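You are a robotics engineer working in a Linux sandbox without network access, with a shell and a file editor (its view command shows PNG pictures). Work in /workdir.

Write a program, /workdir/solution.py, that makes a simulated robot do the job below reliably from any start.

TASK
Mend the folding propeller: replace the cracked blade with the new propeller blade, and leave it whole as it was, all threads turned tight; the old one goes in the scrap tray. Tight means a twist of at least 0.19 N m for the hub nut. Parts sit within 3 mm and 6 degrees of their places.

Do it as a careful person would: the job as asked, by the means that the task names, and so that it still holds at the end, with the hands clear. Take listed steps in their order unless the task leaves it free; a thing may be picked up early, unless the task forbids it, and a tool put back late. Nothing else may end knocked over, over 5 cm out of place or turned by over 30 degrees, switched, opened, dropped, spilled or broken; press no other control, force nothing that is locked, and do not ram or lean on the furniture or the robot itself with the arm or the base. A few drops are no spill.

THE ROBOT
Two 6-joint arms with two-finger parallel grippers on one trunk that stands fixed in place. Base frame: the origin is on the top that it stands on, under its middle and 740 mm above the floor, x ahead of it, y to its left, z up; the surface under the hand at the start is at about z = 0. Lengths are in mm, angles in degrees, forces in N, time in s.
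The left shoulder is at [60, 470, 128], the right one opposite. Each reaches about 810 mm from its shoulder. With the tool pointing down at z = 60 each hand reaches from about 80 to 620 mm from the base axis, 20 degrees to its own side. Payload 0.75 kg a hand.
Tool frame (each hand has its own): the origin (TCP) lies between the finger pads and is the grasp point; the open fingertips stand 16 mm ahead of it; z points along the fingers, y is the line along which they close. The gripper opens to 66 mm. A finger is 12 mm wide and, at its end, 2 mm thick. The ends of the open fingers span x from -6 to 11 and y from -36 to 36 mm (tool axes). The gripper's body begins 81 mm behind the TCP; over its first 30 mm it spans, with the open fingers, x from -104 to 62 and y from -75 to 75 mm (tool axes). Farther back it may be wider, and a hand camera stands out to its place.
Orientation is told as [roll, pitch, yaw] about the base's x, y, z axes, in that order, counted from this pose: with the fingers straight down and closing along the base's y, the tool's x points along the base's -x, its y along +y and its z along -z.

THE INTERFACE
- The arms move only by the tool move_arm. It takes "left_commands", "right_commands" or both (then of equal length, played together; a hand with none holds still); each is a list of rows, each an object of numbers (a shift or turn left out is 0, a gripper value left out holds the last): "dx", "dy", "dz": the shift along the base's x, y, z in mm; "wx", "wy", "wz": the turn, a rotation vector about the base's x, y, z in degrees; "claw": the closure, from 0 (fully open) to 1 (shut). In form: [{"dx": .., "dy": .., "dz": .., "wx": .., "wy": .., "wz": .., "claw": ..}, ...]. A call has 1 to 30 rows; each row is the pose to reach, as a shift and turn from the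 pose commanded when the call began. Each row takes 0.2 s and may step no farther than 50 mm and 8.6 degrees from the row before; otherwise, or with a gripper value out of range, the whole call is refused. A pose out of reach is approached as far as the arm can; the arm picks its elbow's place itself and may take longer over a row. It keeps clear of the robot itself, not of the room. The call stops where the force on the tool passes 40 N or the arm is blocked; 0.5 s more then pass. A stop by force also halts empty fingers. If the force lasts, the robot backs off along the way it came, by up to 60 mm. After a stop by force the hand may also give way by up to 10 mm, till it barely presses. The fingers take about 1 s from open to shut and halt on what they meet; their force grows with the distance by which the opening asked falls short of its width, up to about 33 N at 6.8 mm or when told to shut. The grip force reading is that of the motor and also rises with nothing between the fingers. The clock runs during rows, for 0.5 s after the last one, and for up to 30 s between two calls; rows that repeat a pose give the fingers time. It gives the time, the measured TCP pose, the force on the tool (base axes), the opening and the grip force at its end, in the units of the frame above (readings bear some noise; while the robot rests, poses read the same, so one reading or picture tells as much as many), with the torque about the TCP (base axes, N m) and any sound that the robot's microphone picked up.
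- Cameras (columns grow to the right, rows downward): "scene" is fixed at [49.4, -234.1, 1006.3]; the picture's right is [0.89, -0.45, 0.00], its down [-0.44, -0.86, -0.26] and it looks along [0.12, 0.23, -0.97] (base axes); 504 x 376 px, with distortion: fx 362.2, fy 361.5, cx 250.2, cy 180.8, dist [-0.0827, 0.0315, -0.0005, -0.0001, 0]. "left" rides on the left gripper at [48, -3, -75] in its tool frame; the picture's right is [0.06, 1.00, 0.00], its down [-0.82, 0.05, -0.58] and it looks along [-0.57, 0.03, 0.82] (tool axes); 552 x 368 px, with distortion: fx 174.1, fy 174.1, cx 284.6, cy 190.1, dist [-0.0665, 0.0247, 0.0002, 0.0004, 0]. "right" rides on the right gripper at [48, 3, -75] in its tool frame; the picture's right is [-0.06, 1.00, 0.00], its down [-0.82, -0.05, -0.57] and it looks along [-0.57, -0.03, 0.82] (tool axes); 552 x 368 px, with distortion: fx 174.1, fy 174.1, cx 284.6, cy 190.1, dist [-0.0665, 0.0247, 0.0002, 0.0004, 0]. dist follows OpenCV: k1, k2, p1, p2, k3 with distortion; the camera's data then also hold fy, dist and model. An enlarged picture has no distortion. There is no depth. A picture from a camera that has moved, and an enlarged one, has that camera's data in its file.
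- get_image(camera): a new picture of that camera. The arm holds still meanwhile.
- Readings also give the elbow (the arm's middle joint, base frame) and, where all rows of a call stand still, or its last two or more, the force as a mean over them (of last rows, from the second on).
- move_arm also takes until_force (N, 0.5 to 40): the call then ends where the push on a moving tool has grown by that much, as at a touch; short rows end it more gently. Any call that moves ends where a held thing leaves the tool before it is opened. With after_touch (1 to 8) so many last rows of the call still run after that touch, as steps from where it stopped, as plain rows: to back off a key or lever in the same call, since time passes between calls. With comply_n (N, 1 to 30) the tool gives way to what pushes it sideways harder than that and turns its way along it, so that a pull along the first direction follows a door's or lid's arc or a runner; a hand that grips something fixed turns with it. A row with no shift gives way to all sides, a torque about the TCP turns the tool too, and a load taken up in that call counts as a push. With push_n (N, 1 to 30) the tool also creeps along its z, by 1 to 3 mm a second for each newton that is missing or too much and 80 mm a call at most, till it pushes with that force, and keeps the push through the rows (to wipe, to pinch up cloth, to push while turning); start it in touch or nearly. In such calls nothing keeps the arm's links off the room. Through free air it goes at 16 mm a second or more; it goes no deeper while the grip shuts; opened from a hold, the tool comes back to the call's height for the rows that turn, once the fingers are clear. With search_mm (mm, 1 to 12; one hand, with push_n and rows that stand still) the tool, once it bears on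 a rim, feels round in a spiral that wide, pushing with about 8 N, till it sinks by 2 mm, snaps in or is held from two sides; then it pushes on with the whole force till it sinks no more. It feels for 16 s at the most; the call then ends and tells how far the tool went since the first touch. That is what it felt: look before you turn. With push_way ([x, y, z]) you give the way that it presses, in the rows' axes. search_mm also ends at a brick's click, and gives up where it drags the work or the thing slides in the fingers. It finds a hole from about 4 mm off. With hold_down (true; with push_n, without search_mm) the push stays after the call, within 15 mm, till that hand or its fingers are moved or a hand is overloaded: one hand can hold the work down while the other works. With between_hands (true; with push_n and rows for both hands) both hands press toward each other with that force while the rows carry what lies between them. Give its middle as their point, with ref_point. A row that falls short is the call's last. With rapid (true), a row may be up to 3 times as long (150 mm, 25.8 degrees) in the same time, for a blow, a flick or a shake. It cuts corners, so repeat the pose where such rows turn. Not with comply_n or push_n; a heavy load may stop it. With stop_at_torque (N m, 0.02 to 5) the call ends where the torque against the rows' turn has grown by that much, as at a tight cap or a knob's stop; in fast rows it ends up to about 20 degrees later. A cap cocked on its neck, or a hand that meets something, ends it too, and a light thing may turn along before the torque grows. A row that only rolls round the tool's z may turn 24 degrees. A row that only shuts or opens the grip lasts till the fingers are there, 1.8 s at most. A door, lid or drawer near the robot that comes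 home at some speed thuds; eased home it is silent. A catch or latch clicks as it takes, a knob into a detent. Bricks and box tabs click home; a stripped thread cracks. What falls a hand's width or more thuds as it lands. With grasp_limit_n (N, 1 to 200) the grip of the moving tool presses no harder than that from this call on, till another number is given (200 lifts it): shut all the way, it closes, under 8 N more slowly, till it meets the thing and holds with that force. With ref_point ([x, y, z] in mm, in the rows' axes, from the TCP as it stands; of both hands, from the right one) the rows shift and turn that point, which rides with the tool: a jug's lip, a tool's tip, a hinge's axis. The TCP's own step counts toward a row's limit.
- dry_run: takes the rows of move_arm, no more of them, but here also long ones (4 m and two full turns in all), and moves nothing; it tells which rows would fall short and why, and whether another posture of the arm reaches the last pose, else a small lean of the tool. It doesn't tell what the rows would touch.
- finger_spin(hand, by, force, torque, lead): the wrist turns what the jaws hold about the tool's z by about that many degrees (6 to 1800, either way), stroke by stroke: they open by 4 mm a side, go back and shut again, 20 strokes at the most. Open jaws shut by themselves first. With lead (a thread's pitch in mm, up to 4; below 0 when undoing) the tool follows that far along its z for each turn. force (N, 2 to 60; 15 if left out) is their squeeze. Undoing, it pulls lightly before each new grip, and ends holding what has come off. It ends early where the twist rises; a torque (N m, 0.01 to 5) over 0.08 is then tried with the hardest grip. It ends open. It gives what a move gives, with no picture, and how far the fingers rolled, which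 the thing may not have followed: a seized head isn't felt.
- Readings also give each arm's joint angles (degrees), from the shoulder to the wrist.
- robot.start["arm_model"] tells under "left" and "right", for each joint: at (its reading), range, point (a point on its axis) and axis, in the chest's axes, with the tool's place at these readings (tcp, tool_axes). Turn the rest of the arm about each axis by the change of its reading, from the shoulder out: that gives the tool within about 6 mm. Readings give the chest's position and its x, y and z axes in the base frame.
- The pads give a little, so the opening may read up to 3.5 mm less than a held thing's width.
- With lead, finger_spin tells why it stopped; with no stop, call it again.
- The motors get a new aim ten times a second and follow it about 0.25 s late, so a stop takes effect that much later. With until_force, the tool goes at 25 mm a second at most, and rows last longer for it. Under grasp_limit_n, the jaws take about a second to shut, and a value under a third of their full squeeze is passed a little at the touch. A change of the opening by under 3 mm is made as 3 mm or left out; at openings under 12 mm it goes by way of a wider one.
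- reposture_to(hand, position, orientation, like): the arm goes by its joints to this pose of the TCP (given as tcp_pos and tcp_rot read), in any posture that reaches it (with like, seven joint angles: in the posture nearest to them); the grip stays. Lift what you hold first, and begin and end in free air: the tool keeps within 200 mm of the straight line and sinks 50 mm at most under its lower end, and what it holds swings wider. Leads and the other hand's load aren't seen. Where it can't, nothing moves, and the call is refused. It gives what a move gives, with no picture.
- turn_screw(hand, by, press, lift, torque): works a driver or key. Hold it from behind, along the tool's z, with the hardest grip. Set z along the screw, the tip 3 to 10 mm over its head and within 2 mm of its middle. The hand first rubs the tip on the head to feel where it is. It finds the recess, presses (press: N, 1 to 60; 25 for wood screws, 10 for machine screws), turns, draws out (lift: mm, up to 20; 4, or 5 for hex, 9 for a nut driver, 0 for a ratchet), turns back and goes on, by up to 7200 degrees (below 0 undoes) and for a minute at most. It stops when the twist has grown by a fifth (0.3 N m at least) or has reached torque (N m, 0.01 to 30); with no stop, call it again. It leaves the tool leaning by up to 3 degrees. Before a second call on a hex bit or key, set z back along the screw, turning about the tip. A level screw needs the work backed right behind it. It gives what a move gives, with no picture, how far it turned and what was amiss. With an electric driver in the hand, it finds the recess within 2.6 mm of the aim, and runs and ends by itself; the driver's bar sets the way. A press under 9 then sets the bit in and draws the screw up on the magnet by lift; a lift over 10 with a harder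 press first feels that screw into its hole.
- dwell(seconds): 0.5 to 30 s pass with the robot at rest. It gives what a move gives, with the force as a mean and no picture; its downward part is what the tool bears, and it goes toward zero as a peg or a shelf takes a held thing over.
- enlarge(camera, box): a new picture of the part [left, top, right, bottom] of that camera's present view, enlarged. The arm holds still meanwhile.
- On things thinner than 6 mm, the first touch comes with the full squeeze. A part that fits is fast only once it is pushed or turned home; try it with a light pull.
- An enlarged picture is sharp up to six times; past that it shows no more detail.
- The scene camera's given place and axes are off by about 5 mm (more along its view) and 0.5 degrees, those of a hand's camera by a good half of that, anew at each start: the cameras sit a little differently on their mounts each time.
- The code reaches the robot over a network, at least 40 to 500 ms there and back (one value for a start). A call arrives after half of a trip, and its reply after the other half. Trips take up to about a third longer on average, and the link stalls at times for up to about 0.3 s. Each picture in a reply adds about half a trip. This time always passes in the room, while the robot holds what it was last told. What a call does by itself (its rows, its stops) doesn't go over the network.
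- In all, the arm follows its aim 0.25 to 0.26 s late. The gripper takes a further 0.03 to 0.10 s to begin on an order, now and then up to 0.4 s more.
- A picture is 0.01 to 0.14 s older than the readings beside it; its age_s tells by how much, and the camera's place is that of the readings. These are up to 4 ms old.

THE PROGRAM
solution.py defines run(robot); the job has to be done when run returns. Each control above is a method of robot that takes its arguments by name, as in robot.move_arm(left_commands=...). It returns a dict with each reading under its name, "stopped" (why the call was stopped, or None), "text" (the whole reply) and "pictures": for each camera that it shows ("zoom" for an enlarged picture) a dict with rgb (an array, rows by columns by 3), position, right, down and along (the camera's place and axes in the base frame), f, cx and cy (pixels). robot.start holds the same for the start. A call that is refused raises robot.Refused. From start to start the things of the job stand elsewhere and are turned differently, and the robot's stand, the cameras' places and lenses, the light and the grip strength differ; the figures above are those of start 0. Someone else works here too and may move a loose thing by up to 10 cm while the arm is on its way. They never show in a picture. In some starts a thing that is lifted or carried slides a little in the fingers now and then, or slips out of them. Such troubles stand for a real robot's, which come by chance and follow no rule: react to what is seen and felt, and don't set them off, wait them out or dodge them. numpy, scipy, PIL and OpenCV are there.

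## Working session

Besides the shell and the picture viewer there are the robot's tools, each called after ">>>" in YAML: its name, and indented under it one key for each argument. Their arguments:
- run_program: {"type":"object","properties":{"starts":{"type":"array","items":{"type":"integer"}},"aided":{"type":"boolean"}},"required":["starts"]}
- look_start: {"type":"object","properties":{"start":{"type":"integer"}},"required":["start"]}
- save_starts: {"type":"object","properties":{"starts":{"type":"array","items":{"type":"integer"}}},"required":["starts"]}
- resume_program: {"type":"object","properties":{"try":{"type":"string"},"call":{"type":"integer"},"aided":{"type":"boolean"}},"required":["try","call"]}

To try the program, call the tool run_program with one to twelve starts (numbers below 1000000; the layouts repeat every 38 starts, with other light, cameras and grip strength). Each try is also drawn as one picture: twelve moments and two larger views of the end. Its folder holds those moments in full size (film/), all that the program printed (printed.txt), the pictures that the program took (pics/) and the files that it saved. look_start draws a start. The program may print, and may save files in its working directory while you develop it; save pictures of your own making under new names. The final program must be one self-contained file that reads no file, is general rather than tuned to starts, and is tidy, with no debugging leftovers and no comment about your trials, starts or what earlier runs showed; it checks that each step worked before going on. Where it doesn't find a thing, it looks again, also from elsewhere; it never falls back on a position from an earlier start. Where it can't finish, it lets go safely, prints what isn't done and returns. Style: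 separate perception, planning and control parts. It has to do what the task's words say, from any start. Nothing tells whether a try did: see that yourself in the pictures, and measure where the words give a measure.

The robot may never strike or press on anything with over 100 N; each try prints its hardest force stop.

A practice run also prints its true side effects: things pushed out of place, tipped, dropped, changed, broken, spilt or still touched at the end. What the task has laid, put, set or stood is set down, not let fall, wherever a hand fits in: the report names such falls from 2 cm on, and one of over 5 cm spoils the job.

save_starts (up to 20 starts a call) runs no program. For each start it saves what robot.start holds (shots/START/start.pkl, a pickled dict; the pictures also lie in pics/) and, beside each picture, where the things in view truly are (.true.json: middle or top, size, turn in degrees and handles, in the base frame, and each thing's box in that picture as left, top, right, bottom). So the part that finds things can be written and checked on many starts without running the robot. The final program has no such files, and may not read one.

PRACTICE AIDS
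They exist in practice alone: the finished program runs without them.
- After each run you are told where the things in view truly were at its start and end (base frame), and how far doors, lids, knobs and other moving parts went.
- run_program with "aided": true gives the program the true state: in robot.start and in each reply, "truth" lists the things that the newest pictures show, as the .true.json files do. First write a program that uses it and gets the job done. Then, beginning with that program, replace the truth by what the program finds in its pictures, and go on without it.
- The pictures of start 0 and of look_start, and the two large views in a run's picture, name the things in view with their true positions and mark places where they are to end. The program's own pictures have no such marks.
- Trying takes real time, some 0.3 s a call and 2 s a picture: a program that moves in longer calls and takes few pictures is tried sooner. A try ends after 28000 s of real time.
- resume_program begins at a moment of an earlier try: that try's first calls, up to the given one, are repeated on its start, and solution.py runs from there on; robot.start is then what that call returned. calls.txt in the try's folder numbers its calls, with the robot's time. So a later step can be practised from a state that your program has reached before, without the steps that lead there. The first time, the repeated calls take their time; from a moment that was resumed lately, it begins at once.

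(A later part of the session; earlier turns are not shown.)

```bash
cd /workdir; cat dev/p4_arm.py dev/p5_plan.py
```

```text
# ============================================================================
# Control: the arms
# ============================================================================

JOINT_PLAY = np.array([0.17, 1.1, 0.5, 0.17, 0.3, 0.27])
JOINT_SAG = np.array([0.0, -1.1, -0.4, 0.0, 0.0, 0.0])
JOINT_ERROR = np.array([1.0, 1.5, 1.5, 3.0, 3.0, 3.0])
FULL_OPENING = 66.0
ROW_KEYS = ("dx", "dy", "dz", "wx", "wy", "wz")


class Trouble(Exception):
    """A step did not work."""


class Chain:
    """An arm's kinematics, from the robot's own description."""

    def __init__(self, model, chest):
        self.used = [k for k, axis in enumerate(model["axis"]) if norm(axis) > 0.5]
        self.at = np.array(model["at"])[self.used]
        self.range = np.array(model["range"])[self.used]
        self.points = np.array(model["point"])[self.used] + chest
        self.axes = unit(np.array(model["axis"])[self.used])
        axes = Rotation.from_matrix(np.array(model["tool_axes"]).T).as_matrix()
        self.tool = pose(np.array(model["tcp"]) + chest, axes)
        self.shoulder = self.points[1]

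    def forward(self, joints):
        """The tool's pose and its change for one degree of each joint."""
        link, points, axes = np.eye(4), [], []
        for point, axis, rotation in zip(self.points, self.axes, turn(self.axes * (joints - self.at)[:, None])):
            points.append(carry(link, point))
            axes.append(link[:3, :3] @ axis)
            link = link @ pose(point - rotation @ point, rotation)
        tool, axes = link @ self.tool, np.array(axes)
        return tool, np.vstack([np.radians(np.cross(axes, tool[:3, 3] - points).T), axes.T])

    def solve(self, goal, joints):
        """The joint angles for a pose, from a nearby posture; None where it is out of reach."""
        for _ in range(40):
            tool, slopes = self.forward(joints)
            miss = gap(goal, tool)
            if norm(miss) < 0.003:
                inside = np.all((joints > self.range[:, 0]) & (joints < self.range[:, 1]))
                return joints if inside else None
            step = np.linalg.solve(slopes.T @ slopes + 1e-4 * np.eye(6), slopes.T @ miss)
            joints = joints + step / max(1.0, np.abs(step).max() / 15)
        return None

    def reach(self, goal):
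        """The joint angles for a pose, wherever the arm is now; None where it is out of reach."""
        swing = wrap(bearing(goal[:3, 3] - self.shoulder) - bearing(self.tool[:3, 3] - self.shoulder))
        twist = wrap(yaw_of(goal) - yaw_of(self.tool) - swing)
        return self.solve(goal, wrap(self.at + np.r_[swing * self.axes[0, 2], np.zeros(4), twist * self.axes[5, 2]]))


class Link:
    """The robot and its newest readings."""

    def __init__(self, robot):
        self.robot, self.readings = robot, robot.start

    def call(self, name, **arguments):
        reply = getattr(self.robot, name)(**arguments)
        if "left_tcp_pos" in reply:
            self.readings = reply
        return reply

    def look(self, camera):
        return View(self.call("get_image", camera=camera)["pictures"][camera])

    def look_closer(self, camera, wide, points):
        """An enlarged view of the part of a wide view that holds these points."""
        spots = wide.pixels(np.asarray(points, float))
        low, high = spots.min(0), spots.max(0)
        half = wide.size / 2 * np.clip(((high - low) / wide.size).max(), 1 / 6, 0.9)
        middle = np.clip((low + high) / 2, half, wide.size - half)
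        box = [int(v) for v in (*(middle - half), *(middle + half))]
        view = View(self.call("enlarge", camera=camera, box=box)["pictures"]["zoom"])
        view.camera = wide.camera
        return view


class Arm:
    """Moves one hand by its true pose, allowing for the joints' play and for the errors of their readings."""

    def __init__(self, link, side):
        self.link, self.side = link, side
        self.sign = 1 if side == "left" else -1
        self.chain = Chain(link.readings["arm_model"][side], np.array(link.readings["chest position"]))
        self.sag, self.joint_error, self.tool_error = JOINT_SAG, np.zeros(6), np.zeros(6)
        self.aim = self.read_mount = self.mount = None
        self.glimpse = None, None

    def reading(self, name):
        return self.link.readings[f"{self.side}_{name}"]

    @property
    def read_pose(self):
        if self.glimpse[0] is self.link.readings:
            return self.glimpse[1]
        rotation = Rotation.from_euler("xyz", self.reading("tcp_rot"), degrees=True).as_matrix()
        return pose(self.reading("tcp_pos"), rotation @ FINGERS_DOWN)

    @property
    def joints(self):
        rough = np.array(self.reading("joint angles"))[self.chain.used]
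        fine = self.chain.solve(self.read_pose, rough)
        return rough if fine is None else fine

    @property
    def pose(self):
        return stepped(self.chain.forward(self.joints + self.joint_error)[0], self.tool_error)

    @property
    def opening(self):
        return self.reading("gripper_width")

    def set_true_pose(self, true):
        """Takes a measured pose of the tool as the truth, and puts the readings' error down to the joints."""
        joints = self.joints
        tool, slopes = self.chain.forward(joints)
        scale = np.array([2.0, 2.0, 2.0, 0.3, 0.3, 0.3])
        slopes = slopes / scale[:, None]
        self.joint_error = np.linalg.solve(slopes.T @ slopes + np.diag(JOINT_ERROR ** -2.0),
                                           slopes.T @ (gap(true, tool) / scale))
        self.tool_error = gap(true, self.chain.forward(joints + self.joint_error)[0])

    def joints_along(self, poses):
        """The joint readings at which the tool is truly at these poses."""
        joints, path = self.joints + self.joint_error, []
        for goal in poses:
            joints = self.chain.solve(stepped(goal, -self.tool_error), joints)
            if joints is None:
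                raise Trouble(f"the {self.side} hand cannot reach {np.round(goal[:3, 3])}")
            path.append(joints - self.joint_error)
        return path

    def anchor(self):
        """Commands outright the aim that keeps the hand where it is, so that the aim is known from here on."""
        self.aim = self.chain.forward(self.joints + self.sag)[0]
        angles = Rotation.from_matrix(self.aim[:3, :3] @ FINGERS_DOWN).as_euler("xyz", degrees=True)
        self.link.call("reposture_to", hand=self.side, position=self.aim[:3, 3].tolist(),
                       orientation=angles.tolist(), like=self.reading("joint angles"))

    def row(self, aim, opening=None):
        row = dict(zip(ROW_KEYS, map(float, gap(aim, self.aim))))
        return row if opening is None else {**row, "claw": float(1 - min(opening / FULL_OPENING, 1))}

    def send(self, aims, openings=None, **options):
        """Commands these poses, and these openings of the jaws, one a row."""
        rows = [self.row(*step) for step in zip(aims, openings or [None] * len(aims))]
        stopped = self.link.call("move_arm", **{f"{self.side}_commands": rows}, **options)["stopped"]
        if stopped:
            self.anchor()
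            raise Trouble(f"the {self.side} arm was stopped: {stopped}")
        self.aim = aims[-1]

    def play(self, path, free=True):
        """Follows a path of joint readings. Each joint's aim leads it by its play, in the way it has to go.

        A free move, one that touches nothing, also shows how far the joints sag under their aims."""
        start = previous = self.joints
        aimed = self.chain.solve(self.aim, start)
        lead, aims = np.zeros(6) if aimed is None else aimed - start - self.sag, []
        for joints in path:
            limit = np.maximum(JOINT_PLAY, np.abs(lead) * (lead * (joints - previous) >= 0))
            lead = np.clip(lead + (joints - previous) * JOINT_PLAY / 0.04, -limit, limit)
            aims.append(self.chain.forward(joints + self.sag + lead)[0])
            previous = joints
        self.send(aims)
        if free:
            now = self.joints
            lead = lead + previous - now
            slid = (np.abs(now - start) > 0.25) & (np.abs(previous - start) > 0.1) & (lead * (now - start) > 0)
            limit = JOINT_PLAY * np.where(slid, 1.15, 2.0)
            self.sag = self.sag + lead - np.clip(lead, -limit, limit)

    def move(self, *goals, pace=25.0, free=True):
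        """Goes through the poses in straight lines, at pace mm a row, and eases into the last one."""
        poses = line_through([self.pose, *goals], pace, min(6.0, pace / 2))
        poses.insert(-1, stepped(poses[-1], gap(poses[-2], poses[-1]) / 4))
        path = self.joints_along(poses[1:])
        for piece in np.array_split(path, int(np.ceil(len(path) / 30))):
            self.play(piece, free)

    def settle(self, goal, within=0.6, point=(0, 0, 16), angle=0.6, tries=6):
        """Nudges the joints till a point of the tool is where the goal has it. Tells whether it got there."""
        point = pose(point)
        allowed = np.array([within, within, 1.5 * within, angle, angle, angle])
        for attempt in range(tries + 1):
            now = self.pose
            miss = gap(goal @ point, now @ point) / allowed
            if max(norm(miss[:2]), abs(miss[2]), norm(miss[3:5]), abs(miss[5])) < 1:
                return True
            if attempt == tries:
                return False
            joints = self.joints
            slopes = self.chain.forward(joints + self.joint_error)[1]
            slopes[:3] += np.radians(np.cross(slopes[3:].T, now[:3, :3] @ point[:3, 3]).T)
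            self.play([joints + fewest_joints(slopes / allowed[:, None], miss)])

    def slack_aim(self, goal=None):
        """The aim that lies in the middle of the joints' play, with the tool at the goal or where it is."""
        joints = self.joints if goal is None else self.joints_along([goal])[0]
        return self.chain.forward(joints + self.sag)[0]

    def open_to(self, opening):
        self.send([self.aim], [opening])

    def shut(self, force=200):
        self.send([self.aim] * 2, [0.0] * 2, grasp_limit_n=force)

    def look(self):
        """A wide view from the hand. The camera's place in it is also the newest reading of the hand's pose."""
        view = self.link.look(self.side)
        if self.mount is None:
            self.mount = self.read_mount = inverse(self.read_pose) @ view.camera
        self.glimpse = self.link.readings, view.camera @ inverse(self.read_mount)
        view.camera = self.pose @ self.mount
        return view

    def hide_fingers(self, view):
        for edge in finger_edges(max(self.opening, 0.0)):
            spots = view.pixels(carry(view.camera @ inverse(self.mount), edge))
            far = [spots[k] + 900 * unit(spots[k] - spots[j]) for k, j in ((0, 1), (-1, -2))]
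            view.hide(np.vstack([spots, far]), margin=1 + view.focal[0] / 300)

    def gauge_camera(self, wide):
        """Measures how the camera sits on the hand, by the fingers in a view."""
        edges = finger_edges(self.opening)
        tool = wide.camera @ inverse(self.mount)
        views = [wide, self.link.look_closer(self.side, wide, carry(tool, np.vstack(edges)))]
        found = fit([view.within(tool) for view in views], [Contour(edge, "dark", "light", 0.7) for edge in edges],
                    pose(), [3, 3, 3, 0.3, 0.3, 0.3], 8)
        log('mount', gap(found.pose, pose()), found.support, found.count); keep('mount', views[1].within(tool), ([Contour(edge, "dark", "light", 0.7) for edge in edges], found.pose))  #DBG
        if found.support > 0.35:
            self.mount = inverse(found.pose) @ self.mount
            wide.camera = tool @ self.mount
        return found.support > 0.35


def fewest_joints(slopes, miss):
    """A joint step that takes most of the miss away and stirs as few joints as it can: each may stick or jump."""
    scatter = np.sum((slopes * np.array([0.07, 0.15, 0.13, 0.07, 0.09, 0.09])) ** 2, 0)
    best_cost, best = np.inf, None
    for choice in range(1, 64):
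        used = [k for k in range(6) if choice >> k & 1]
        step = np.zeros(6)
        step[used] = np.linalg.lstsq(slopes[:, used], miss, rcond=None)[0]
        cost = norm(slopes @ step - miss) ** 2 + 0.5 * scatter[used].sum() + 0.02 * norm(step) ** 2
        if cost < best_cost:
            best_cost, best = cost, step
    return best



# ============================================================================
# Planning: which hand takes a part and how, by which way, and to where
# ============================================================================

CARRY_HEIGHT = 135.0
PAD = np.array([3.5, 0.0, 14.0])
HAND_OUTLINE = np.array([(x, y, -81) for x, y in [(-104, 0), (-98, 35), (-55, 62), (-25, 75), (25, 75), (62, 45), (80, 0)]
                         for y in (y, -y)], float)


def strain(arm, tool):
    """How near the ends of its joints' ranges an arm is at a pose: 0 at ease, infinite out of reach."""
    joints = arm.chain.reach(tool)
    if joints is None:
        return np.inf
    return max(55 - joints[2], 0) ** 2 / 100 + max(abs(joints[5]) - 120, 0) ** 2 / 200


def facing(part, place, yaw):
    """Of the poses in which a part looks the same, the one nearest to this yaw."""
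    twist = yaw - yaw_of(place)
    return place @ flat_pose((0, 0, 0), twist - (wrap(twist, part.period) if part.period else 0))


def grips(part):
    """The tool's poses on a part, each with a price. A blade may be taken from either end, and at a slant."""
    upright = tool_pose(part.grip)
    if part.period != 360:
        return [(0.0, upright)]
    return [(flip / 180 + slant / 5, upright @ pose(PAD, turn(flip * Z) @ turn(-slant * Y)) @ pose(-PAD))
            for flip in (0, 180) for slant in (0, 8, 15)]


def plan_grip(arms, part, *stops):
    """The arm and the grip that take a part most easily to all stops; each stop is a choice of poses."""
    def cost(arm, grip, place):
        return sum(strain(arm, tool) for tool in (place @ grip, at_height(place @ grip, CARRY_HEIGHT))) / 2

    options = [(price + sum(min(cost(arm, grip, place) for place in stop) for stop in stops), arm, grip)
               for arm in arms for price, grip in grips(part)]
    price, arm, grip = min(options, key=lambda option: option[0])
    log('grip', part.name, arm.side, six(grip), price)  #DBG
    if np.isinf(price):
        raise Trouble(f"no hand can take the {part.name} to its place")
    return arm, grip


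def plan_route(arm, room, start, goal, load):
    """The price and the waypoints of the clearest level way between two poses; load is in the tool's frame."""
    first, last = arm.chain.reach(start), arm.chain.reach(goal)
    if first is None or last is None:
        return np.inf, [goal]
    midway = arm.chain.forward((first + last) / 2)[0][:3, :3]
    if norm(gap(goal, start)[3:]) < 120:
        midway = stepped(start, gap(goal, start) / 2)[:3, :3]
    a, b = start[:3, 3], goal[:3, 3]
    outline, options = np.vstack([HAND_OUTLINE, load]), []
    for corner in ((a + b) / 2, np.r_[a[0], b[1:]], np.r_[b[0], a[1], b[2]]):
        for route in ([pose(corner, midway), goal],
                      [pose(a, midway), pose(a, goal[:3, :3]), pose(corner, goal[:3, :3]), goal],
                      [pose(corner, start[:3, :3]), pose(b, start[:3, :3]), pose(b, midway), goal]):
            line = line_through([start, *route], 20, 8)
            price = len(line) / 10 + room.intrusion(np.vstack([carry(tool, outline) for tool in line]))
            options.append((price + max(strain(arm, tool) for tool in [*line[::4], *route]), route))
    return min(options, key=lambda option: option[0])


def plan_parking(arm, bench, part):
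    """A pose on the bare table, near the stand and clear of the other parts, at which a part can wait."""
    grip = tool_pose(part.grip)
    seat = bench.stand @ part.seat
    others = [other.pose[:2, 3] for other in bench.parts
              if other is not part and other.pose is not None and not other.mounted]
    ends = np.array([(x, 0, 0) for x in (-22, 0, 22)]) * (part.period > 0)
    options = []
    for x in (*range(-150, -80, 15), *range(90, 220, 15)):
        for y in range(-240, 241, 20):
            place = bench.stand @ at_height(shifted(part.seat, (x, y, 0)), 0)
            space = bench.room.space(carry(place, ends)).min()
            if space > 35 and all(norm(place[:2, 3] - other) > 78 for other in others):
                swept = [carry(tool, HAND_OUTLINE) for tool in line_through([seat @ grip, place @ grip], 20, 8)]
                price = np.hypot(x, y) / 20 + max(48 - space, 0) / 2 + bench.room.intrusion(np.vstack(swept))
                options.append((price, place))
    options = [(price + strain(arm, at_height(place @ grip, CARRY_HEIGHT)), place)
               for price, place in sorted(options, key=lambda option: option[0])[:60]]
    price, place = min(options, key=lambda option: option[0], default=(np.inf, None))
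    if np.isinf(price):
        raise Trouble(f"there is no room to put the {part.name} down")
    log('parking', part.name, six(inverse(bench.stand) @ place), price)  #DBG
    return place


def tray_places(tray):
    """The two poses in which a blade lies along the middle of the tray."""
    return [tray @ flat_pose(TRAY_FLOOR * Z, yaw) @ pose(-BLADE_MIDDLE * X) for yaw in (0, 180)]
```

```bash
cd /workdir; cat dev/p6_skills.py
```

```text
# ============================================================================
# Control: what a hand can do
# ============================================================================

HUB_OUTLINE = lathe([(33, 38), (14, 85)])
STROKE = 143.0


class Hand(Arm):
    """An arm with its camera at the bench. 'load' is the part that it holds, 'held' that part's pose in the tool."""

    def __init__(self, link, side, bench):
        super().__init__(link, side)
        self.bench, self.load, self.held = bench, None, None
        self.home_yaw = -90.0 * self.sign
        self.rest_pose = tool_pose((330, 470 * self.sign, 270))

    # --- Seeing ---

    def see(self, *close):
        """A wide view, and an enlarged one of each set of points."""
        wide = self.look()
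        views = [wide] + [self.link.look_closer(self.side, wide, points) for points in close]
        for view in views:
            self.hide_fingers(view)
        return views

    def past_load(self, view):
        for body in self.load.bodies if self.load else []:
            view = view.without(carry(self.pose @ self.held, body))
        return view

    def take_bearing(self, views, guess=None):
        """Corrects the hand's pose, and the views' cameras, by the stand's landmarks."""
        stand, shape = self.bench.stand, self.bench.landmarks()
        clear = [self.past_load(view) for view in views]
        near, far = ([3, 3, 3, 1, 1, 1], 5), ([15, 15, 15, 4, 4, 4], 14)
        for spread, reach in (near, far) if guess is None else (far,):
            found = fit(clear, shape, stand if guess is None else guess, spread, reach)
            log('bearing', gap(stand @ inverse(found.pose) @ self.pose, self.pose), found.support, found.count, found.doubt); keep('bearing', clear[-1], (shape, found.pose))  #DBG
            if found.count > 70 and found.support > 0.3:
                correction = stand @ inverse(found.pose)
                self.set_true_pose(correction @ self.pose)
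                for view in views:
                    view.camera = correction @ view.camera
                return
        raise Trouble(f"the {self.side} hand does not see the stand")

    def check_grip(self):
        if not -4.0 < self.opening - self.load.width < 3.0:
            raise Trouble(f"the {self.load.name} is not in the fingers")

    def measure_load(self, views):
        """Measures how the part lies in the fingers."""
        self.check_grip()
        views = [view.within(self.pose) for view in views]
        found = self.load.fit(views, self.held, [3, 1, 3, 1, 4 if self.load.period else 1.5, 1], 5)
        log('load', self.load.name, six(found.pose), gap(found.pose, self.held), found.support, found.count, found.doubt); keep('load', views[-1], (self.load.shape, found.pose))  #DBG
        if found.support < 0.2:
            raise Trouble(f"the {self.load.name} is not seen in the fingers")
        self.held = found.pose

    def load_outline(self):
        return carry(self.pose @ self.held, self.load.bodies[0])

    def study_hub(self):
        """Takes a close bearing at the hub, and measures the load if there is one."""
        outline = carry(self.bench.stand, HUB_OUTLINE)
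        views = self.see(np.vstack([outline, self.load_outline()]) if self.load else outline)
        if self.load:
            self.measure_load(views)
        self.take_bearing(views)
        return views

    def measure_seat(self, part, views, height):
        """How high a part sits on its pin or shaft, if it is there near this height; else None."""
        guess = self.bench.stand @ at_height(part.seat, height)
        found = part.fit(views, guess, [0.3, 0.3, 4, 0.7, 0.7, 2], 5)
        miss = gap(found.pose, guess)
        log('seat', part.name, height, miss, found.support, found.count); keep('seat', views[-1], (part.shape, found.pose))  #DBG
        return height + miss[2] if found.support > 0.2 and norm(miss[:2]) < 2.5 else None

    # --- Going about ---

    def travel(self, goal, height=CARRY_HEIGHT):
        """Rises clear of the things on the table, goes over the goal by the clearest way, and sinks to it."""
        start = self.pose
        if norm(gap(goal, start)[:2]) < 15 and norm(gap(goal, start)[3:]) < 20:
            return self.move(goal, pace=12)
        ends = [at_height(p, max(p[2, 3], height)) for p in (start, goal)]
        load = carry(self.held, self.load.points[::6]) if self.load else np.zeros((0, 3))
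        route = plan_route(self, self.bench.room, *ends, load)[1] if self.bench.room else ends[1:]
        self.move(ends[0], *route, goal)

    def retire(self):
        if norm(gap(self.rest_pose, self.pose)[:3]) > 40:
            self.travel(self.rest_pose)

    def over_stand(self, x, y, z):
        return self.bench.stand @ tool_pose((x, y, z), self.home_yaw)

    # --- Taking and leaving ---

    def grasp(self, part, grip):
        """Comes down on a part from close above and shuts the fingers on it."""
        goal = part.pose @ grip
        self.move(shifted(goal, 12 * Z), pace=10)
        self.settle(shifted(goal, 12 * Z), 1.5, angle=1.0, tries=2)
        self.move(goal, pace=4)
        self.settle(goal, 1.0, angle=1.0, tries=4)
        self.close_on(part)

    def close_on(self, part):
        self.send([self.slack_aim()])
        self.shut()
        self.load, self.held = part, inverse(self.pose) @ part.pose
        self.held[1, 3] = 0.0
        st(self, 'shut on ' + part.name)  #DBG
        self.check_grip()

    def release(self):
        """Opens the fingers round the load, and notes where it was left."""
        part, self.load = self.load, None
        part.pose = self.pose @ self.held
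        self.send([self.slack_aim()])
        self.open_to(part.width + 16)
        self.move(shifted(self.pose, 35 * Z), pace=8)

    def take_from_stand(self, part, grip):
        self.open_to(part.width + 18)
        above = shifted(part.pose @ grip, 32 * Z)
        self.travel(at_height(above, max(above[2, 3], CARRY_HEIGHT)))
        self.take_bearing(self.see())
        self.move(above, pace=12)
        self.study_hub()
        self.grasp(part, grip)
        self.lift_off()

    def lift_off(self):
        """Draws the load straight up, off its pin or shaft."""
        part = self.load
        start = self.pose
        rise = part.mouth + 4 - (start @ self.held)[2, 3]
        self.move(shifted(start, rise * Z), pace=3, free=False)
        st(self, 'lifted')  #DBG
        part.mounted = False
        self.study_hub()
        if (self.pose @ self.held)[2, 3] < part.mouth - 1:
            raise Trouble(f"the {part.name} did not come off")

    def spot(self, part):
        """Finds a part below the hand, near where it was. Tells whether it has kept its place."""
        levels = [0.0, REST_HEIGHT] if part.period == 360 else [0.0]
        found = find_part(self.clear_view(part), part, part.pose[:3, 3], 170 if part.period == 360 else 130, levels)
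        if found is None:
            raise Trouble(f"the {part.name} is not where it was")
        was, part.pose = part.pose, facing(part, found, yaw_of(part.pose))
        return norm(gap(part.pose, was)[:2]) < 20 and norm(gap(part.pose, was)[3:]) < 15

    def look_over(self, part):
        self.open_to(FULL_OPENING)
        middle = carry(part.pose, part.points.mean(0))
        self.travel(tool_pose((*middle[:2], CARRY_HEIGHT), self.home_yaw))
        self.spot(part)

    def take_from_table(self, part, grip):
        self.open_to(FULL_OPENING)
        for _ in range(3):
            self.travel(shifted(part.pose @ grip, 65 * Z))
            if self.spot(part):
                break
        self.open_to(part.width + 20)
        self.move(shifted(part.pose @ grip, 30 * Z), pace=10)
        views = self.see(carry(part.pose, 1.6 * part.bodies[0]))
        found = part.fit(views, part.pose, [4, 4, 3, 1.5, 1.5, 3], 7)
        log('close', part.name, six(found.pose), gap(found.pose, part.pose), found.support, found.count, found.doubt); keep('close', views[-1], (part.shape, found.pose))  #DBG
        if found.support < 0.4:
            raise Trouble(f"the {part.name} is not where it was")
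        part.pose = found.pose
        self.grasp(part, grip)
        self.move(shifted(self.pose, 20 * Z), pace=5, free=False)
        self.measure_load(self.see(self.load_outline()))

    def clear_view(self, part):
        """A wide view without the stand and the other parts."""
        view = self.see()[0].without(carry(self.bench.stand, STAND_BODY), 0)
        for other in self.bench.parts:
            if other is not part and other.pose is not None and other.material == part.material:
                view = view.without(carry(other.pose, other.points), 4)
        keep('clear', view)  #DBG
        return view

    def put_down(self, place):
        self.travel(shifted(place, 25 * Z) @ inverse(self.held))
        self.measure_load(self.see(self.load_outline()))
        self.move(shifted(place, 6 * Z) @ inverse(self.held), pace=8)
        self.move(shifted(place, -2.5 * Z) @ inverse(self.held), pace=2.5, free=False)
        st(self, 'down')  #DBG
        self.check_grip()
        self.release()

    # --- Fitting ---

    def holding_at(self, height, offset=(0, 0)):
        """The tool's pose that has the load over its seat, with its underside at this height."""
        seat = shifted(at_height(self.load.seat, height), (*offset, 0))
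        return self.bench.stand @ seat @ inverse(self.held)

    def load_miss(self, height, offset=(0, 0)):
        return gap(self.holding_at(height, offset) @ self.held, self.pose @ self.held)

    def line_up(self, height, offset):
        for _ in range(4):
            self.settle(self.holding_at(height, offset), 0.4, self.held[:3, 3], 0.8)
            self.study_hub()
            miss = self.load_miss(height, offset)
            log('line up', miss)  #DBG
            if norm(miss[:2]) < 0.6 and abs(miss[2]) < 1.5 and norm(miss[3:]) < 2:
                return

    def slide_on(self, depth):
        """Brings the load over its pin or shaft, and down it till its underside is at this height."""
        part = self.load
        self.travel(self.holding_at(SHAFT_TOP + 14))
        self.study_hub()
        self.move(self.holding_at(part.mouth + 6), pace=6)
        self.study_hub()
        for offset in [(0, 0), (0, 0), (0, 1), (0, -1), (1, 0), (-1, 0)]:
            self.move(self.holding_at(part.mouth + 2.5, offset), pace=2)
            self.line_up(part.mouth + 2.5, offset)
            self.move(self.holding_at(part.mouth - 5, offset), pace=1.2, free=False)
            self.study_hub()
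            miss = self.load_miss(part.mouth - 5)
            st(self, 'slid'); log('   miss', miss)  #DBG
            if miss[2] > -2.5 and norm(miss[:2]) < 3:
                break
            self.move(self.holding_at(part.mouth + 4), pace=2, free=False)
        else:
            raise Trouble(f"the {part.name} does not go on")
        self.move(self.holding_at(depth), pace=2, free=False)
        st(self, 'deep'); log('   miss', self.load_miss(depth))  #DBG

    # --- Turning the nut ---

    def strokes(self, way, height, force):
        """Two strokes on the nut, which is at this height; way is +1 for anticlockwise, -1 for clockwise."""
        nut = self.bench.nut
        aim = self.slack_aim(self.over_stand(0, 0, height + nut.grip[2]))
        self.send([aim])
        out = [aim @ flat_pose((0, 0, 0), -self.sign * STROKE * k / 6) for k in range(7)]
        opened = nut.width + 10
        shut_out = way == self.sign
        aims = out + out[::-1] if shut_out else out[1:] + out[::-1] + out[:1]
        openings = [0.0] * 7 + [opened] * 7 if shut_out else [opened] * 6 + [0.0] * 7 + [opened]
        self.send(aims * 2, openings * 2, grasp_limit_n=force)
        st(self, 'strokes')  #DBG

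    def straddle_nut(self, height):
        """Puts the open fingers round the nut, on its axis. Tells how high the nut is."""
        nut = self.bench.nut
        self.open_to(nut.width + 18)
        self.travel(self.over_stand(0, 0, height + nut.grip[2] + 30))
        self.study_hub()
        self.move(self.over_stand(0, 0, height + nut.grip[2] + 1), pace=5)
        return self.follow_nut(height)

    def follow_nut(self, height):
        """Measures the nut's height near this one, and brings the fingers level with it."""
        nut = self.bench.nut
        height = self.measure_seat(nut, self.study_hub(), height)
        if height is None:
            raise Trouble("the hub nut is not seen on the shaft")
        goal = self.over_stand(0, 0, height + nut.grip[2])
        log('nut at', height, gap(goal, self.pose))  #DBG
        self.settle(goal, 2.0, angle=1.2, tries=3)
        return height

    def unscrew(self):
        nut = self.bench.nut
        height = self.straddle_nut(NUT_SEAT)
        rise = 2 * STROKE / 360 * THREAD_PITCH
        for _ in range(14):
            self.strokes(1, height + rise / 2, 200)
            last, height = height, self.follow_nut(min(height + rise, THREAD_START))
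            if height > THREAD_START - 1.2 and height - last < rise / 2:
                nut.pose = self.bench.stand @ at_height(nut.seat, height)
                return
        raise Trouble("the hub nut does not come loose")

    def screw_down(self):
        height = self.straddle_nut(THREAD_START)
        rise = 2 * STROKE / 360 * THREAD_PITCH
        log('CHECKPOINT screw')  #DBG
        for _ in range(14):
            if height < NUT_SEAT + 1.6:
                return
            self.strokes(-1, height - rise / 2, 200)
            height = self.follow_nut(max(height - rise, NUT_SEAT))
        raise Trouble("the hub nut does not run down")
```

```bash
cd /workdir; cat dev/p7_job.py dev/dbg.py; cat dev/replay.py; cat dev/lib.py
```

```text
# ============================================================================
# The job
# ============================================================================

LOOKOUTS = [(200, 150, 230), (200, 380, 230)]


class Job:
    def __init__(self, robot):
        self.link, self.bench = Link(robot), Bench()
        self.hands = [Hand(self.link, side, self.bench) for side in ("left", "right")]
        self.fitter = None

    def use(self, hand):
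        """Clears the table of the other hand."""
        for other in self.hands:
            if other is not hand:
                other.retire()
        return hand

    def nearest(self, place):
        return min(self.hands, key=lambda hand: norm(hand.chain.shoulder - place[:3, 3]) - 20 * hand.sign)

    def hunt(self, what, finder, hands=None):
        """Looks for a thing with the scene camera, and then with the hands from several places."""
        self.use(None)
        found = finder(self.link.look("scene"))
        for hand in hands or self.hands:
            for x, y, z in LOOKOUTS:
                if found is None:
                    self.use(hand).travel(tool_pose((x, y * hand.sign, z), hand.home_yaw))
                    found = finder(hand.see()[0])
        if found is None:
            raise Trouble(f"the {what} is not to be seen")
        return found

    def survey(self):
        bench, seats = self.bench, [blade_seat(1), blade_seat(-1)]
        for hand in self.hands:
            hand.anchor()
            hand.open_to(FULL_OPENING)
        self.use(None)
        self.link.call("dwell", seconds=0.5)
        for hand in self.hands:
            hand.look()
        scene = self.link.look("scene")
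        keep('scene', scene)  #DBG
        bench.stand = self.hunt("stand", lambda view: find_stand(view, seats, *WORK_AREA, np.arange(-88, 90, 4.0)))
        for part, seat in zip((bench.good, bench.cracked), seats):
            bench.mount(part, seat)
        found = fit([scene], bench.landmarks(), bench.stand, [10, 10, 3, 0.5, 0.5, 4], 8)
        log('scene fit', six(found.pose), found.support)  #DBG
        if found.support > 0.3:
            bench.stand = flat_pose(found.pose[:3, 3] * (1, 1, 0), yaw_of(found.pose))
        self.fitter = self.nearest(bench.stand)
        for part, z in ((bench.bar, BAR_SEAT), (bench.nut, NUT_SEAT), (bench.spinner, NUT_SEAT)):
            bench.mount(part, flat_pose((0, 0, z), self.fitter.home_yaw))
        views, marks = [scene], np.zeros(2)
        for hand in sorted(self.hands, key=lambda hand: hand is self.fitter):
            self.use(hand).travel(hand.over_stand(0, 70 * hand.sign, 185))
            view = hand.look()
            hand.gauge_camera(view)
            hand.hide_fingers(view)
            guess = find_stand(view, seats, bench.stand[:3, 3], 60, yaw_of(bench.stand) + np.arange(-10, 11, 2.0))
            hand.take_bearing([view], bench.stand if guess is None else guess)
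            hand.take_bearing([view])
            views.append(view)
            for k, seat in enumerate(seats):
                place = bench.stand @ seat
                close = self.link.look_closer(hand.side, view, carry(place, WING_BODY[4:].reshape(-1, 3)))
                hand.hide_fingers(close)
                mark = blemish(close, place)
                log('blemish', k, mark); keep(f'wing{k}', close, ([], place))  #DBG
                marks[k] += mark or 0.0
        bad = int(np.argmax(marks))
        bench.mount(bench.good, seats[1 - bad])
        bench.mount(bench.cracked, seats[bad])
        bench.new.seat = seats[bad]
        columns = [(np.zeros(3), 45.0)] + [(hand.chain.shoulder, 95.0) for hand in self.hands]
        bench.room = Room(views, bench.stand, columns)
        cv2.imwrite('room.png', np.hstack([bench.room.bare * 3, bench.room.depth * 3]).clip(0, 255).astype(np.uint8))  #DBG

    def set_aside(self, part):
        hand = self.use(self.fitter)
        if part is self.bench.nut:
            hand.unscrew()
            hand.close_on(part)
            hand.lift_off()
        else:
            hand.take_from_stand(part, tool_pose(part.grip))
        hand.put_down(plan_parking(hand, self.bench, part))

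    def scrap(self):
        bench, part = self.bench, self.bench.cracked
        bench.tray = self.hunt("scrap tray", lambda view: find_tray(view, *WORK_AREA), self.hands[::-1])
        hand, grip = plan_grip(self.hands, part, [part.pose], tray_places(bench.tray))
        self.use(hand).take_from_stand(part, grip)
        for _ in range(3):
            start, load = at_height(hand.pose, CARRY_HEIGHT), carry(hand.held, part.points[::6])
            goals = [at_height(place @ inverse(hand.held), CARRY_HEIGHT) for place in tray_places(bench.tray)]
            goal = min(goals, key=lambda goal: plan_route(hand, bench.room, start, goal, load)[0])
            hand.travel(goal)
            tray = find_tray(hand.past_load(hand.see()[0]), bench.tray[:3, 3], 130)
            if tray is None:
                raise Trouble("the scrap tray is not where it was")
            moved, bench.tray = norm(gap(tray, bench.tray)[:2]), tray
            if moved < 25:
                break
        hand.put_down(min(tray_places(bench.tray), key=lambda place: norm(gap(place, hand.pose @ hand.held))))

    def fit_part(self, part):
        bench = self.bench
        if part is bench.new:
            part.pose = self.hunt("new blade", lambda view: find_part(
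                view.without(carry(bench.stand, STAND_BODY), 0).without(carry(bench.tray, TRAY_BODY), 0),
                part, *WORK_AREA, [REST_HEIGHT]))
            self.use(self.nearest(part.pose)).look_over(part)
            hand, grip = plan_grip(self.hands, part, [part.pose], [bench.stand @ part.seat])
        else:
            hand, grip = self.fitter, tool_pose(part.grip)
            part.pose = facing(part, at_height(part.pose, 0), yaw_of(bench.stand @ part.seat))
        self.use(hand).take_from_table(part, grip)
        height = THREAD_START if part is bench.nut else part.seat[2, 3]
        hand.slide_on(height - (15 if part is bench.spinner else 2))
        hand.release()
        log('seated', hand.measure_seat(part, hand.study_hub(), height))  #DBG
        bench.mount(part)
        if part is bench.nut:
            hand.screw_down()

    def steps(self):
        bench = self.bench
        return [("survey", self.survey),
                ("spinner off", lambda: self.set_aside(bench.spinner)),
                ("nut off", lambda: self.set_aside(bench.nut)),
                ("bar off", lambda: self.set_aside(bench.bar)),
                ("scrap", self.scrap),
                ("blade on", lambda: self.fit_part(bench.new)),
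                ("bar on", lambda: self.fit_part(bench.bar)),
                ("nut on", lambda: self.fit_part(bench.nut)),
                ("spinner on", lambda: self.fit_part(bench.spinner))]


def run(robot):
    robot = Rec(robot)  #DBG
    job = Job(robot)
    try:
        for name, step in job.steps():
            log('=====', name, _T[0])  #DBG
            step()
        job.use(None)
    except Exception:  #DBG
        log(traceback.format_exc()); print(traceback.format_exc())  #DBG
    finally:
        done()  #DBG
import pickle, os, glob, json, time, traceback
np.set_printoptions(precision=2, suppress=True, linewidth=170)
_LOG=open('log.txt','w'); _N=[0]; _REC=[]; _L=[None]; _T=[0.0]
REPLAY=None
KEEP=True
def log(*a):
    _LOG.write(f"#{_N[0]} "+' '.join(f'{x:.2f}' if isinstance(x,(float,np.floating)) else str(x) for x in a)+'\n'); _LOG.flush()
def six(p):
    R=p[:3,:3]
    if R[2,2]<0: R=R@FINGERS_DOWN
    return np.r_[p[:3,3],Rotation.from_matrix(R).as_euler('xyz',degrees=True)]
def _pack(r):
    r=dict(r); r['pictures']={k:{**v,'rgb':cv2.imencode('.png',np.asarray(v['rgb'],np.uint8))[1].tobytes()} for k,v in (r.get('pictures') or {}).items()}
    return r
def _unpack(r):
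    r=dict(r); r['pictures']={k:{**v,'rgb':cv2.imdecode(np.frombuffer(v['rgb'],np.uint8),1)} for k,v in (r.get('pictures') or {}).items()}
    return r
class Rec:
    def __init__(self,robot):
        self.robot=robot; self.old=[]; self.Refused=robot.Refused
        self.start=robot.start
        if REPLAY:
            old=pickle.load(open(f'/workdir/runs/{REPLAY[0]}/rec.pkl','rb'))
            self.start=_unpack(old[0][2]); self.old=old[1:REPLAY[1]+1]
        _REC.append(('start',{},_pack(self.start))); _L[0]=self.start
    def __getattr__(self,name):
        def f(**kw):
            if self.old:
                n,k,r=self.old.pop(0); assert n==name,(n,name,_N[0])
                r=_unpack(r)
            else:
                try: r=getattr(self.robot,name)(**kw)
                except self.Refused as e:
                    log('REFUSED',name,e); raise
            _N[0]+=1; _L[0]=r; _REC.append((name,kw,_pack(r))); _T[0]=r.get('time',_T[0])
            if r.get('stopped'): log('STOPPED',name,r['stopped'][:110])
            for l in r['text'].split('\n'):
                if l.startswith('heard'): log(l)
            return r
        return f
def st(a,tag=''):
    log(tag,a.side,six(a.pose),'F',a.reading('force'),'T',a.reading('torque'),'w',a.opening,'g',a.reading('grasp_force'),'t',_T[0])
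def truth(*names):
    for t in _L[0].get('truth') or []:
        if 'centre' in t and any(n in t['name'] for n in names): log('   truth',t['name'],t['centre'],t['yaw'],t['tilt'])
def extra(r): log('   text:',' | '.join(l for l in r['text'].split('\n') if not l.startswith(('left','right','chest','time'))))
def keep(tag,view,*items):
    if not KEEP: return
    im=np.clip(view.image,0,255).astype(np.uint8)[:,:,::-1].copy()
    im[view.hidden>0]=im[view.hidden>0]*0.7+np.array([40,0,0])
    v=copy.copy(view); v.image=np.clip(v.image,0,255).astype(np.uint8)
    if KEEP==2 or KEEP is True: pickle.dump((v.__dict__,[p for s,p in items]),open(f'v{_N[0]:03d}_{tag}.pkl','wb'))
    for shape,place in items:
        for c in shape:
            pts=c.outline(carry(inverse(place),view.camera[:3,3]))[0]
            if len(pts):
                for u in view.pixels(carry(place,pts))[::2]:
                    if abs(u).max()<2000: cv2.circle(im,tuple(np.round(u*8).astype(int)),5,(255,0,255),-1,cv2.LINE_AA,3)
    cv2.imwrite(f'v{_N[0]:03d}_{tag}.png',im)
def done(): pickle.dump(_REC,open('rec.pkl','wb'))
# usage: replay.py RUN upto [solution] [hookfile]
import sys,os
os.makedirs('/tmp/rp',exist_ok=True); os.chdir('/tmp/rp')
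RUN,N=sys.argv[1],int(sys.argv[2])
src=sys.argv[3] if len(sys.argv)>3 and sys.argv[3]!='-' else f'/workdir/runs/{RUN}/solution.py'
exec(compile(open(src).read(),src,'exec'))
REPLAY=(RUN,N); KEEP=False
class End(BaseException): pass
class Stub:
    class Refused(Exception): pass
    start=None
    def __getattr__(s,n):
        def f(**k): raise End()
        return f
def done(): pass
if len(sys.argv)>4: exec(open(sys.argv[4]).read())
try: run(Stub())
except End: pass
import sys,pickle,glob,os,json
for f in sorted(os.path.basename(f) for f in glob.glob('/workdir/dev/p[0-9]*.py')): exec(compile(open(f'/workdir/dev/{f}').read(),f,'exec'))
np.set_printoptions(precision=2, suppress=True, linewidth=190)
def six(p):
    R=p[:3,:3]
    if R[2,2]<0: R=R@FINGERS_DOWN
    return np.r_[p[:3,3],Rotation.from_matrix(R).as_euler('xyz',degrees=True)]
def vload(f):
    d,ps=pickle.load(open(f,'rb')); v=View.__new__(View); v.__dict__=d; v.image=v.image.astype(np.float32); return v,ps
def draw(view,items,out=None,s=1):
    im=np.clip(view.image,0,255).astype(np.uint8)[:,:,::-1].copy()
    im=cv2.resize(im,None,fx=s,fy=s,interpolation=cv2.INTER_CUBIC)
    for shape,place in items:
        for c in shape:
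            pts=c.outline(carry(inverse(place),view.camera[:3,3]))[0]
            if len(pts):
                for u in view.pixels(carry(place,pts)):
                    if abs(u).max()<2000: cv2.circle(im,tuple(np.round(((u+.5)*s-.5)*8).astype(int)),6,(255,0,255),-1,cv2.LINE_AA,3)
    if out: cv2.imwrite(out,im)
    return im
def back(view,px,z):
    p=cv2.undistortPoints(np.array(px,float).reshape(-1,1,2),np.array([[view.focal[0],0,view.centre[0]],[0,view.focal[1],view.centre[1]],[0,0,1]]),view.dist)[:,0]
    d=np.c_[p,np.ones(len(p))]@view.camera[:3,:3].T; o=view.camera[:3,3]
    return o+d*((z-o[2])/d[:,2])[:,None]

VERB=[False]
def log(*a):
    if VERB[0]: print(*a)
def keep(*a): pass
def shot(k):
    s=pickle.load(open(f'/workdir/shots/{k}/start.pkl','rb')); T={}
    for f in glob.glob(f'/workdir/shots/{k}/**/*.true.json',recursive=True):
        J=json.load(open(f)); J=J if isinstance(J,list) else J.get('things',J)
        for t in J:
            if 'centre' in t:
                n=t['name']
                if n=='propeller blade': n='new' if t['centre'][2]<40 else 'good'
                T[n]=t
    return s,T
```

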